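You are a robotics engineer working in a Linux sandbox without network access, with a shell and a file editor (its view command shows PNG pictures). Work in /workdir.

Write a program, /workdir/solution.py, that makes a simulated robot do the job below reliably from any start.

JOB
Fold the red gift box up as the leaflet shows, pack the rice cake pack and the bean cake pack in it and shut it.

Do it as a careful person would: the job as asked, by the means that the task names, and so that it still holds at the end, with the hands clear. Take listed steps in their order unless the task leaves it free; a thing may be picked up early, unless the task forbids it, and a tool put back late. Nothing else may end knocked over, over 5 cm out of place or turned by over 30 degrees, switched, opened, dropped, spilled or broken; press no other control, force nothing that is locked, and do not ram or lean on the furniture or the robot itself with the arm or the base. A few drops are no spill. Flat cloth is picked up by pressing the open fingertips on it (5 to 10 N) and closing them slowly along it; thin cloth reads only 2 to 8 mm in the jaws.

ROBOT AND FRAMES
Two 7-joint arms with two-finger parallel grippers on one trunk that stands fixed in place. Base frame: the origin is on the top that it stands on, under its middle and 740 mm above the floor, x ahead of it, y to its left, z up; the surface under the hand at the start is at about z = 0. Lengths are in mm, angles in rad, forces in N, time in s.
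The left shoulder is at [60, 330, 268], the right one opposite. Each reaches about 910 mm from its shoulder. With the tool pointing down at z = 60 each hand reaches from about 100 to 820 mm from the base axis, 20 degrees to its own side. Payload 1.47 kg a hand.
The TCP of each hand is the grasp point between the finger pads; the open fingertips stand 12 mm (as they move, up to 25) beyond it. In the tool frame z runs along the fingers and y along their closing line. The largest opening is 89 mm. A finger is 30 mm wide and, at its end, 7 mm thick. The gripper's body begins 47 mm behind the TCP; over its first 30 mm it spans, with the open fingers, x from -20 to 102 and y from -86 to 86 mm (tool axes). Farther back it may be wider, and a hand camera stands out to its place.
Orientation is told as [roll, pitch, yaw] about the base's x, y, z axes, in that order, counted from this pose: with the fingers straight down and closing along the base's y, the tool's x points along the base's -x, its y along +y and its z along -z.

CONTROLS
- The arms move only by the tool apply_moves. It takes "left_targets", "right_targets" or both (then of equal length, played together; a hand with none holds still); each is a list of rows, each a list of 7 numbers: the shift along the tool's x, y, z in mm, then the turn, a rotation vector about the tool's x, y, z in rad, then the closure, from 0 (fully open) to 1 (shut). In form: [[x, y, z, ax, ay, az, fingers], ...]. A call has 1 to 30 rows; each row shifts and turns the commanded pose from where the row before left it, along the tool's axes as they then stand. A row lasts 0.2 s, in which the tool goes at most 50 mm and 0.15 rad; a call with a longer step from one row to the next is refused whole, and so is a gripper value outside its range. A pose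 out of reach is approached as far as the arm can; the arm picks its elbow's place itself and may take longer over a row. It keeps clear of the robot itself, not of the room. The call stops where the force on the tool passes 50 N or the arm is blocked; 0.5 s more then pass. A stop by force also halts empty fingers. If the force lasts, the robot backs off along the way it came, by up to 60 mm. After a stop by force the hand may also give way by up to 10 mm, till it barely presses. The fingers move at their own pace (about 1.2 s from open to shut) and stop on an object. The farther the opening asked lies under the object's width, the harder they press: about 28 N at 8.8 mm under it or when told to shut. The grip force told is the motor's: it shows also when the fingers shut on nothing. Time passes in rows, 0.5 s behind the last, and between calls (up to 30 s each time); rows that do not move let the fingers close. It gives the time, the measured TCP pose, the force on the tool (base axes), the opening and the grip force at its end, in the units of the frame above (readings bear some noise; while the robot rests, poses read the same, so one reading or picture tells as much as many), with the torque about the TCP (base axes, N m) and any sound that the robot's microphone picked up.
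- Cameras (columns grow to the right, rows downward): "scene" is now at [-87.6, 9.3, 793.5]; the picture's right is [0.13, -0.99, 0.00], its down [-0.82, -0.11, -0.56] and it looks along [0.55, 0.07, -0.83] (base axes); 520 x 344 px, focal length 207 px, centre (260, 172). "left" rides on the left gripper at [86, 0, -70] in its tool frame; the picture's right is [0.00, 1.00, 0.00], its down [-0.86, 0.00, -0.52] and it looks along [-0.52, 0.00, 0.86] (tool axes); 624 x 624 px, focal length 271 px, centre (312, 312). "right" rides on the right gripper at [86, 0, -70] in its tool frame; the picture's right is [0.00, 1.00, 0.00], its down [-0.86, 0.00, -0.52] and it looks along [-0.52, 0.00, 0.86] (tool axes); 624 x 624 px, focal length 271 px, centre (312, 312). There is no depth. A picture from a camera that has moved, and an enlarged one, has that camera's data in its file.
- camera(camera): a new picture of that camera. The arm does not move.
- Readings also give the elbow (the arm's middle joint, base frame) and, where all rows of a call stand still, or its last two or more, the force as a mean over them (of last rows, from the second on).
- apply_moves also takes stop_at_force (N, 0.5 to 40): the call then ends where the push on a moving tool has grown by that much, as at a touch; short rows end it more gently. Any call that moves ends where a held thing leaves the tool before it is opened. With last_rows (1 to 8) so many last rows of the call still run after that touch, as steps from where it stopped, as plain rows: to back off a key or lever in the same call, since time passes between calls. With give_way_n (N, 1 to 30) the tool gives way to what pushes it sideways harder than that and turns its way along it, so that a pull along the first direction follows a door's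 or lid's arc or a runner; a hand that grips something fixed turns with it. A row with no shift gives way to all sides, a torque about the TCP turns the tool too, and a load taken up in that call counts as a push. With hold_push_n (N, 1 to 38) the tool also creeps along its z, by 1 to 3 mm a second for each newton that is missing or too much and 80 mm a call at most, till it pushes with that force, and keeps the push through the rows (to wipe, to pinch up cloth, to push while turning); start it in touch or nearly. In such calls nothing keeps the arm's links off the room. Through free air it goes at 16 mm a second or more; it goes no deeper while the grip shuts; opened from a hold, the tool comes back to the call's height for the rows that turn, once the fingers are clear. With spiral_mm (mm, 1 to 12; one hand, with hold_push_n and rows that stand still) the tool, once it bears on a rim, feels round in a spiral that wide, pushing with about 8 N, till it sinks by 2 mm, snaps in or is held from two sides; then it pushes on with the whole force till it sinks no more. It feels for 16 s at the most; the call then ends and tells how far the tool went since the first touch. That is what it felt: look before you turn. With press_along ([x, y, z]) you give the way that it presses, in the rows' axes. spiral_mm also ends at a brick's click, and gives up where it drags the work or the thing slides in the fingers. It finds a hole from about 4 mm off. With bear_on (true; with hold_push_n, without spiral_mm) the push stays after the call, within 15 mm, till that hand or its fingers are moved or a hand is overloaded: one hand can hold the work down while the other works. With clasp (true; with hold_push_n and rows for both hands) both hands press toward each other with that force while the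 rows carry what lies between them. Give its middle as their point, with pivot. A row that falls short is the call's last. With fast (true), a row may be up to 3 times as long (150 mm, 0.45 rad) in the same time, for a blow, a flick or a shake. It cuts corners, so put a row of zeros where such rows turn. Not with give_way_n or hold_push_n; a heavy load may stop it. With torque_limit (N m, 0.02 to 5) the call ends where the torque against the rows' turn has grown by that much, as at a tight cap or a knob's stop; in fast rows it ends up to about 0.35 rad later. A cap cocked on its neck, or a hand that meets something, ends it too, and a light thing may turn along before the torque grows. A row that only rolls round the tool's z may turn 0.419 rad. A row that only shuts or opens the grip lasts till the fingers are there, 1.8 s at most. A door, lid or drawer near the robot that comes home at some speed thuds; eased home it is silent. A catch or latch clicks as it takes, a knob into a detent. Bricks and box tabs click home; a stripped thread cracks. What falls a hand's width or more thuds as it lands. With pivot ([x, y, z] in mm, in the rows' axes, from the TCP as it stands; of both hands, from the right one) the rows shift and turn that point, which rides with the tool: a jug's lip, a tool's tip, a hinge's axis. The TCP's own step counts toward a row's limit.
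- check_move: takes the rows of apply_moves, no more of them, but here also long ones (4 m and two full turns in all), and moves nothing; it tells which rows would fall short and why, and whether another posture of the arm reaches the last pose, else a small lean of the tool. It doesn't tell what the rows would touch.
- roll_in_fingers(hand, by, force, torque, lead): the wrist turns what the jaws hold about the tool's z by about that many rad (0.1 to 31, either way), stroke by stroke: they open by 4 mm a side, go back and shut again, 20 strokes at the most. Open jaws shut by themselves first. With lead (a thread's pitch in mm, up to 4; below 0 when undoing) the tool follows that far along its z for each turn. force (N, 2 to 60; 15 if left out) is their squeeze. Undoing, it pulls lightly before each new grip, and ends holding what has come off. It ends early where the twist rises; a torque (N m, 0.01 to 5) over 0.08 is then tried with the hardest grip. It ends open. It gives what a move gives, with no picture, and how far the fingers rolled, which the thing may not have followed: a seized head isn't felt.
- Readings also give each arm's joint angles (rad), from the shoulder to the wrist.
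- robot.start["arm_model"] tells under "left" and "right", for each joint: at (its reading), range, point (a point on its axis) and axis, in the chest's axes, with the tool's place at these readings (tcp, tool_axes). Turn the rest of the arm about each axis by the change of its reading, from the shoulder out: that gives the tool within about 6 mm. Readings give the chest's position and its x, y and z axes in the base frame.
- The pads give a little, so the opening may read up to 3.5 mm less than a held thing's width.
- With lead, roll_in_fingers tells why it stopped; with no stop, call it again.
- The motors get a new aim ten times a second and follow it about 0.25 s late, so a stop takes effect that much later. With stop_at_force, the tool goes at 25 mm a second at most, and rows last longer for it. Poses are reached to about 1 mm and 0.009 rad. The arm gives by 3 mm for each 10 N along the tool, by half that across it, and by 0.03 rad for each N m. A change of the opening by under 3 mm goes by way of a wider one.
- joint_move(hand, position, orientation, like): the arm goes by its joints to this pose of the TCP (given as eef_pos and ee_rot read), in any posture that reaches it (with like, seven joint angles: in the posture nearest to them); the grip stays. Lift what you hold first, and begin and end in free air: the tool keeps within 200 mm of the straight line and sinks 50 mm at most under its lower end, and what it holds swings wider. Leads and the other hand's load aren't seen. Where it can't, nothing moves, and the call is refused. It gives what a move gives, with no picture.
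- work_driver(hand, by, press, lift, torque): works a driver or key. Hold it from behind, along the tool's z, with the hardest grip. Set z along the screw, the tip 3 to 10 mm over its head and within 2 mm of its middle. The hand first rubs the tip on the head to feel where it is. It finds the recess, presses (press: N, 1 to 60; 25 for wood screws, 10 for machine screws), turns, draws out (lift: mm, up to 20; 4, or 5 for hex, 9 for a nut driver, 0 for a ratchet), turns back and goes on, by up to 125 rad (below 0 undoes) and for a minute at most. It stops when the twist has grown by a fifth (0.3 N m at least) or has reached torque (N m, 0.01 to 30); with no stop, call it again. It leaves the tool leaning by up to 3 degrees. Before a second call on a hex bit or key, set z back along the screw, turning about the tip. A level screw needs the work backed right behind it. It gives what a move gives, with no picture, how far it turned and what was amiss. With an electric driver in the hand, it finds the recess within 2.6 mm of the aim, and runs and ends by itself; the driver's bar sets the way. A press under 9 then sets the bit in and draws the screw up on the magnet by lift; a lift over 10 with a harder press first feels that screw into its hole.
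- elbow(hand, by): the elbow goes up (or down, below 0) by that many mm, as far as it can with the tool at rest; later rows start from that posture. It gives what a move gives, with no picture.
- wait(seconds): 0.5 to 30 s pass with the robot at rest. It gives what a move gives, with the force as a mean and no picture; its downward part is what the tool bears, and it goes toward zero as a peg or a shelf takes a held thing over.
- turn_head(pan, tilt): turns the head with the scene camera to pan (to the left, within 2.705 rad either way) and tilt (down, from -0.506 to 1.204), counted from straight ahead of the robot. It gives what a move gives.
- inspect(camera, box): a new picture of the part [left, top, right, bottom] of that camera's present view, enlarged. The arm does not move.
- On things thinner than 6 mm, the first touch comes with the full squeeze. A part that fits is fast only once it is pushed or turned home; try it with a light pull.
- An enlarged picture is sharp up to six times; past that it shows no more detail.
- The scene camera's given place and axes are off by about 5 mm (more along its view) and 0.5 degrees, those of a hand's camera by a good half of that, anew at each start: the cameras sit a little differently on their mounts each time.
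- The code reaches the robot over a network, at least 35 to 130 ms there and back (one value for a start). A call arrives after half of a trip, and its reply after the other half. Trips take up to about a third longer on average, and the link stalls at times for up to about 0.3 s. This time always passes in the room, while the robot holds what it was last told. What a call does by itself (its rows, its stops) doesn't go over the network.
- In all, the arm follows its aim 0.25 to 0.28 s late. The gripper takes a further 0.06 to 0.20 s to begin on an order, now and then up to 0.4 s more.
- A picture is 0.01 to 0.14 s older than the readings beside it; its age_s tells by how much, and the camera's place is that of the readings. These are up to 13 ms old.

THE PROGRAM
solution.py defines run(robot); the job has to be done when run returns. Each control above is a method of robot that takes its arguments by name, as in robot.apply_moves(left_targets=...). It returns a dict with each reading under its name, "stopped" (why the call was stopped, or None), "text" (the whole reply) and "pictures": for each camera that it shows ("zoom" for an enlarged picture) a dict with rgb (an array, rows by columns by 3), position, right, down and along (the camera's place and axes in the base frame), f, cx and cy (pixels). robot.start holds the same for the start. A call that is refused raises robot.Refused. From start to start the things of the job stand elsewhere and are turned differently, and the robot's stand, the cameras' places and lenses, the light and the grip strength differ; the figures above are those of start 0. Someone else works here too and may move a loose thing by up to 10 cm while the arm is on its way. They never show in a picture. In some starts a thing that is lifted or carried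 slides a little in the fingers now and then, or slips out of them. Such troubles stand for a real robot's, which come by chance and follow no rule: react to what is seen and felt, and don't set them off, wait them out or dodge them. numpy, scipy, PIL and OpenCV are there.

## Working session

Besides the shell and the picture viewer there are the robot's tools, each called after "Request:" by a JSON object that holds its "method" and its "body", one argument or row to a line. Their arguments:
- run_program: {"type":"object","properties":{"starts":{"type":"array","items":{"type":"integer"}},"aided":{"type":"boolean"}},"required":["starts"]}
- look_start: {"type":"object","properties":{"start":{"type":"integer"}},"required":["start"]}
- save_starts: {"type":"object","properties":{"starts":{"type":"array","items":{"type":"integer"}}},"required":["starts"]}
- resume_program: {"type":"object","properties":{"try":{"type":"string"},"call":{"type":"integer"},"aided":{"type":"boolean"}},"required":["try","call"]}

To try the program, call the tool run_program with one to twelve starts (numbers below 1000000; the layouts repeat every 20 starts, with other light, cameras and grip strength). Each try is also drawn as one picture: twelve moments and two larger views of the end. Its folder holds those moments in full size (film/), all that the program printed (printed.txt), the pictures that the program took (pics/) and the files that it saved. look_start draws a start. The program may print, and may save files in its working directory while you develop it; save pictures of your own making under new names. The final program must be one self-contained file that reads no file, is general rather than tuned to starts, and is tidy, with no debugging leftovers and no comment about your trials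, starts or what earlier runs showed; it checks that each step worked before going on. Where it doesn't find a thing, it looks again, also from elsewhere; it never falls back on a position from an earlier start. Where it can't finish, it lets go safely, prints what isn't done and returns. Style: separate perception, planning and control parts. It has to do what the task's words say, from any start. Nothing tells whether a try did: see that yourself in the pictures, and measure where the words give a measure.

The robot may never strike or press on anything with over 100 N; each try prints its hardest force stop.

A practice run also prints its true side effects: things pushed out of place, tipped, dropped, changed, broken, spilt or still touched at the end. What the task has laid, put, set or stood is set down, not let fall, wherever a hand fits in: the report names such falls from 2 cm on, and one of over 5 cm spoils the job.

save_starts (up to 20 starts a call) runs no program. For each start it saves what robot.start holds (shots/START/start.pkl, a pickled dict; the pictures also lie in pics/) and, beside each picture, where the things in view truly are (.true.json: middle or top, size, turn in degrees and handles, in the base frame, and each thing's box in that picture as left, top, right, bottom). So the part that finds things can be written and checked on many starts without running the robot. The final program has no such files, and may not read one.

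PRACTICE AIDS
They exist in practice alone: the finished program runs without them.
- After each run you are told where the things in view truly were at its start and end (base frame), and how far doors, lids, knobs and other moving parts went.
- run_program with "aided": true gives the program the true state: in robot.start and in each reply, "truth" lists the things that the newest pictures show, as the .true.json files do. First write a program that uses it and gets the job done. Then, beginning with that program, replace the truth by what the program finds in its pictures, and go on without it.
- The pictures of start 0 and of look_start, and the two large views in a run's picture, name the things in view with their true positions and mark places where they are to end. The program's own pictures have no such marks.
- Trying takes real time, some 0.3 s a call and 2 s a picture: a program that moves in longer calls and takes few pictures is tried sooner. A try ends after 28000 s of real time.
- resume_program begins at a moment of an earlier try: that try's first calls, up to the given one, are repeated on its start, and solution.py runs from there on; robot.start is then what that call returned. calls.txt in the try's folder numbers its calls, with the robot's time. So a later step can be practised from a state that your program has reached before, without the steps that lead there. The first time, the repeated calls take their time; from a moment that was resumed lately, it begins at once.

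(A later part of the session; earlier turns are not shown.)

```bash
cd /workdir && cat inbox.py && echo ---- && cat pk.py && python3 inbox.py 070 && cp v/m.png v/inbox070.png
```

```text
"""inbox.py run -> v/m.png: for each try, the hand pictures from above the open box, and the last zoom"""
import sys,glob,json,cv2,numpy as np,os
T=[]
for r in sorted(glob.glob(f'runs/{sys.argv[1]}_*'),key=lambda r:int(r.split('start')[1])):
    F=sorted(glob.glob(r+'/pics/*_left.json'),key=lambda f:int(os.path.basename(f).split('_')[0])); ims=[]
    for f in F[20:]:
        n=int(os.path.basename(f).split('_')[0]); j=json.load(open(f))
        if not os.path.exists(f'{r}/pics/{n-1:03d}_zoom.png') and abs(j['position'][2]-221)<8: ims.append(cv2.resize(cv2.imread(f[:-4]+'png')[90:400,157:467],(150,150),interpolation=cv2.INTER_AREA))
    Z=sorted(glob.glob(r+'/pics/*_zoom.png'),key=lambda f:int(os.path.basename(f).split('_')[0]))
    if not Z: continue
    n=len(ims); ims=([np.zeros((150,150,3),np.uint8)]*2+ims)[-2:]+[cv2.resize(cv2.imread(Z[-1]),(150,150),interpolation=cv2.INTER_AREA)]
    t=np.hstack(ims); cv2.putText(t,r.split('start')[1]+f' ({n})',(3,16),0,.55,(0,255,255),2); T.append(t)
T+=[0*T[0]]*(-len(T)%3)
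cv2.imwrite('v/m.png',np.vstack([np.hstack(T[i:i+3]) for i in range(0,len(T),3)]))
----
"""pk.py run starts... -> v/m.png: the single hand pictures of the packing; with no starts, only counts them"""
import sys,glob,json,cv2,numpy as np,os
num=lambda f:int(os.path.basename(f).split('_')[0])
def singles(r):
    P={num(f):f for f in glob.glob(r+'/pics/*.png')}; k=lambda n:P.get(n,'_none.png').split('_')[-1][:-4]
    return [P[n] for n in sorted(P) if n>300 and (k(n)=='left' and not(k(n-1)=='zoom' and k(n+1)=='right') or k(n)=='right' and k(n-1)!='left')]
print({r.split('start')[1]:len(singles(r)) for r in sorted(glob.glob(f'runs/{sys.argv[1]}_*'))})
R=[[cv2.resize(cv2.imread(f)[60:460,112:512],(130,130),interpolation=cv2.INTER_AREA) for f in singles(f'runs/{sys.argv[1]}_start{s}')] for s in sys.argv[2:]]
if R:
    n=max(map(len,R)); R=[np.hstack(r+[0*r[0]]*(n-len(r))) for r in R]
    for r,s in zip(R,sys.argv[2:]): cv2.putText(r,s,(3,16),0,.55,(0,255,255),2)
    cv2.imwrite('v/m.png',np.vstack(R))
```

View /workdir/v/inbox070.png

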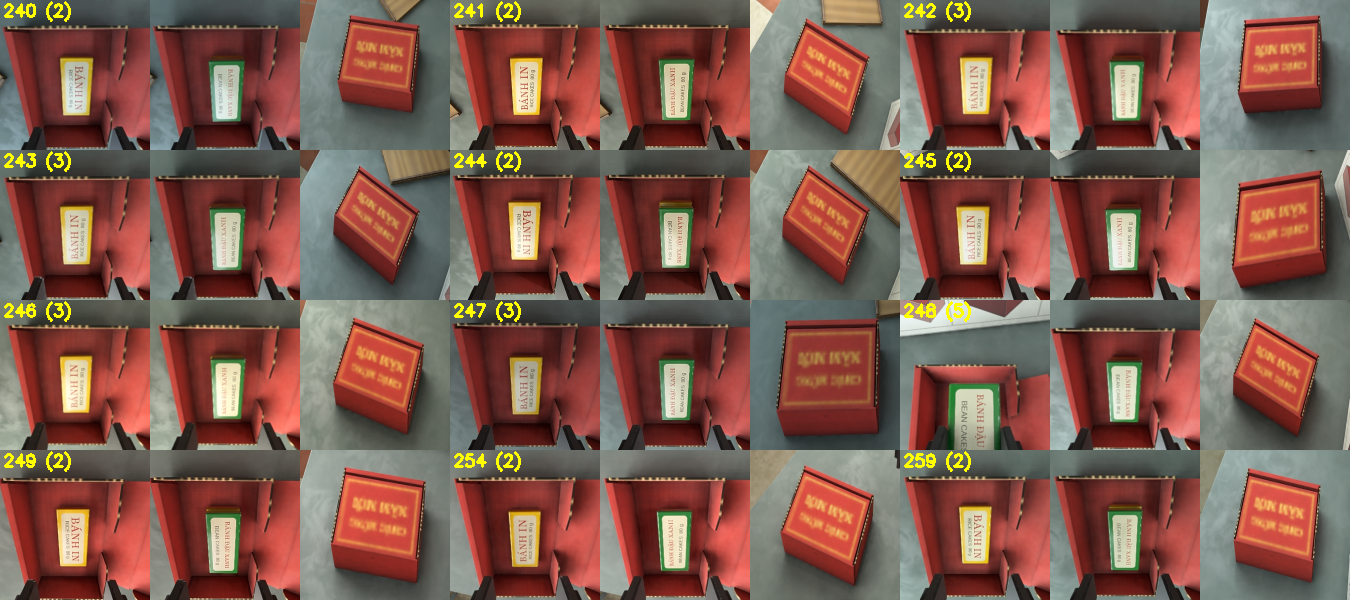

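```bash
cd /workdir && python3 pk.py 070; python3 pk.py 069; for d in runs/070_*; do echo $d $(wc -l < $d/printed.txt); done; head -5 runs/070_start243/calls.txt
```

```text
{'240': 6, '241': 6, '242': 8, '243': 8, '244': 6, '245': 6, '246': 6, '247': 8, '248': 11, '249': 6, '254': 6, '259': 8}
{'161': 6, '168': 14, '170': 6, '171': 8, '172': 8, '175': 6, '176': 6, '177': 6, '178': 6, '194': 8, '239': 6}
runs/070_start240 1
runs/070_start241 1
runs/070_start242 1
runs/070_start243 1
runs/070_start244 1
runs/070_start245 1
runs/070_start246 1
runs/070_start247 1
runs/070_start248 1
runs/070_start249 1
runs/070_start254 1
runs/070_start259 1
1 1.0 s apply_moves
2 3.4 s joint_move
3 5.6 s joint_move
4 7.5 s apply_moves
5 8.9 s apply_moves
```

```bash
cd /workdir && python3 pk.py 070 242 243 246 247 248 259 >/dev/null && cp v/m.png v/pk070.png
```

```text
(no output)
```

View /workdir/v/pk070.png

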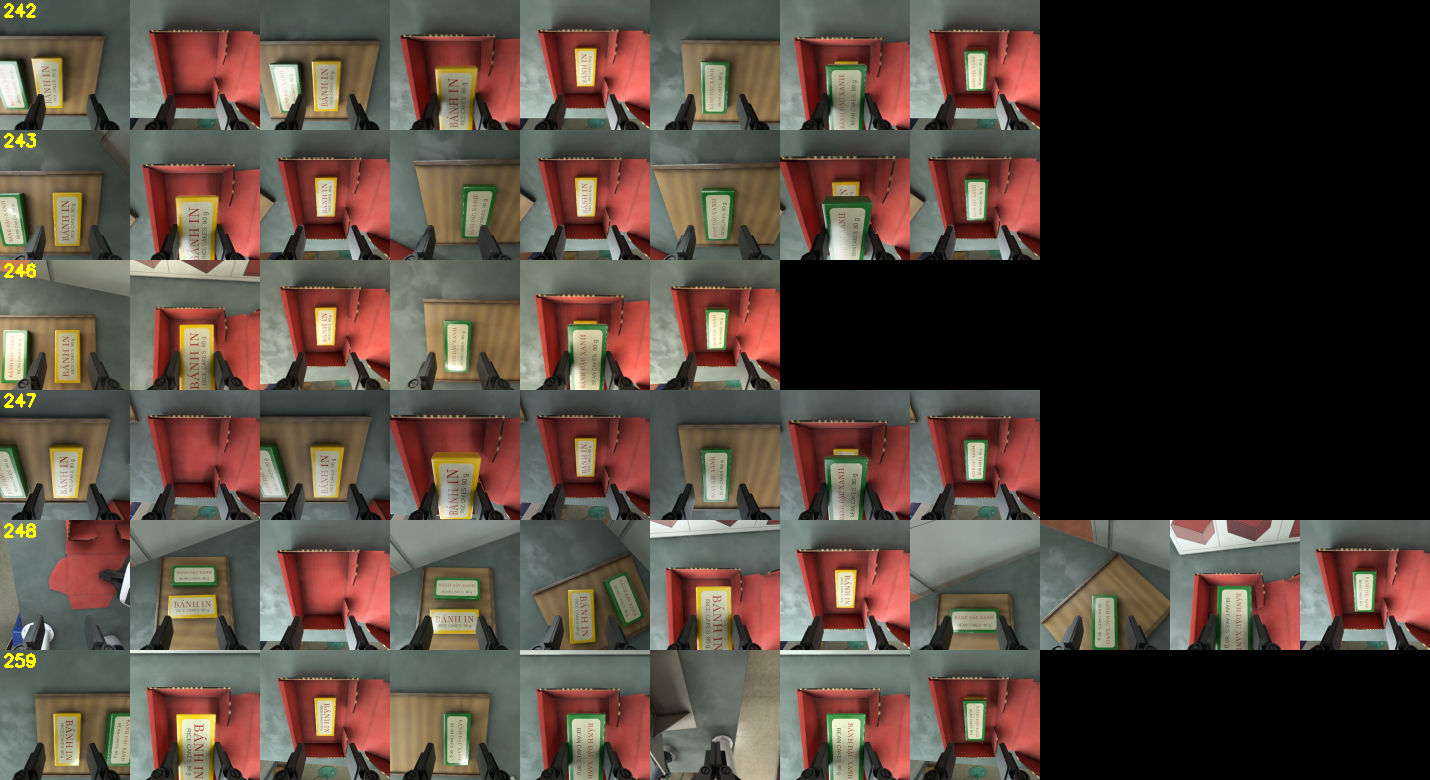

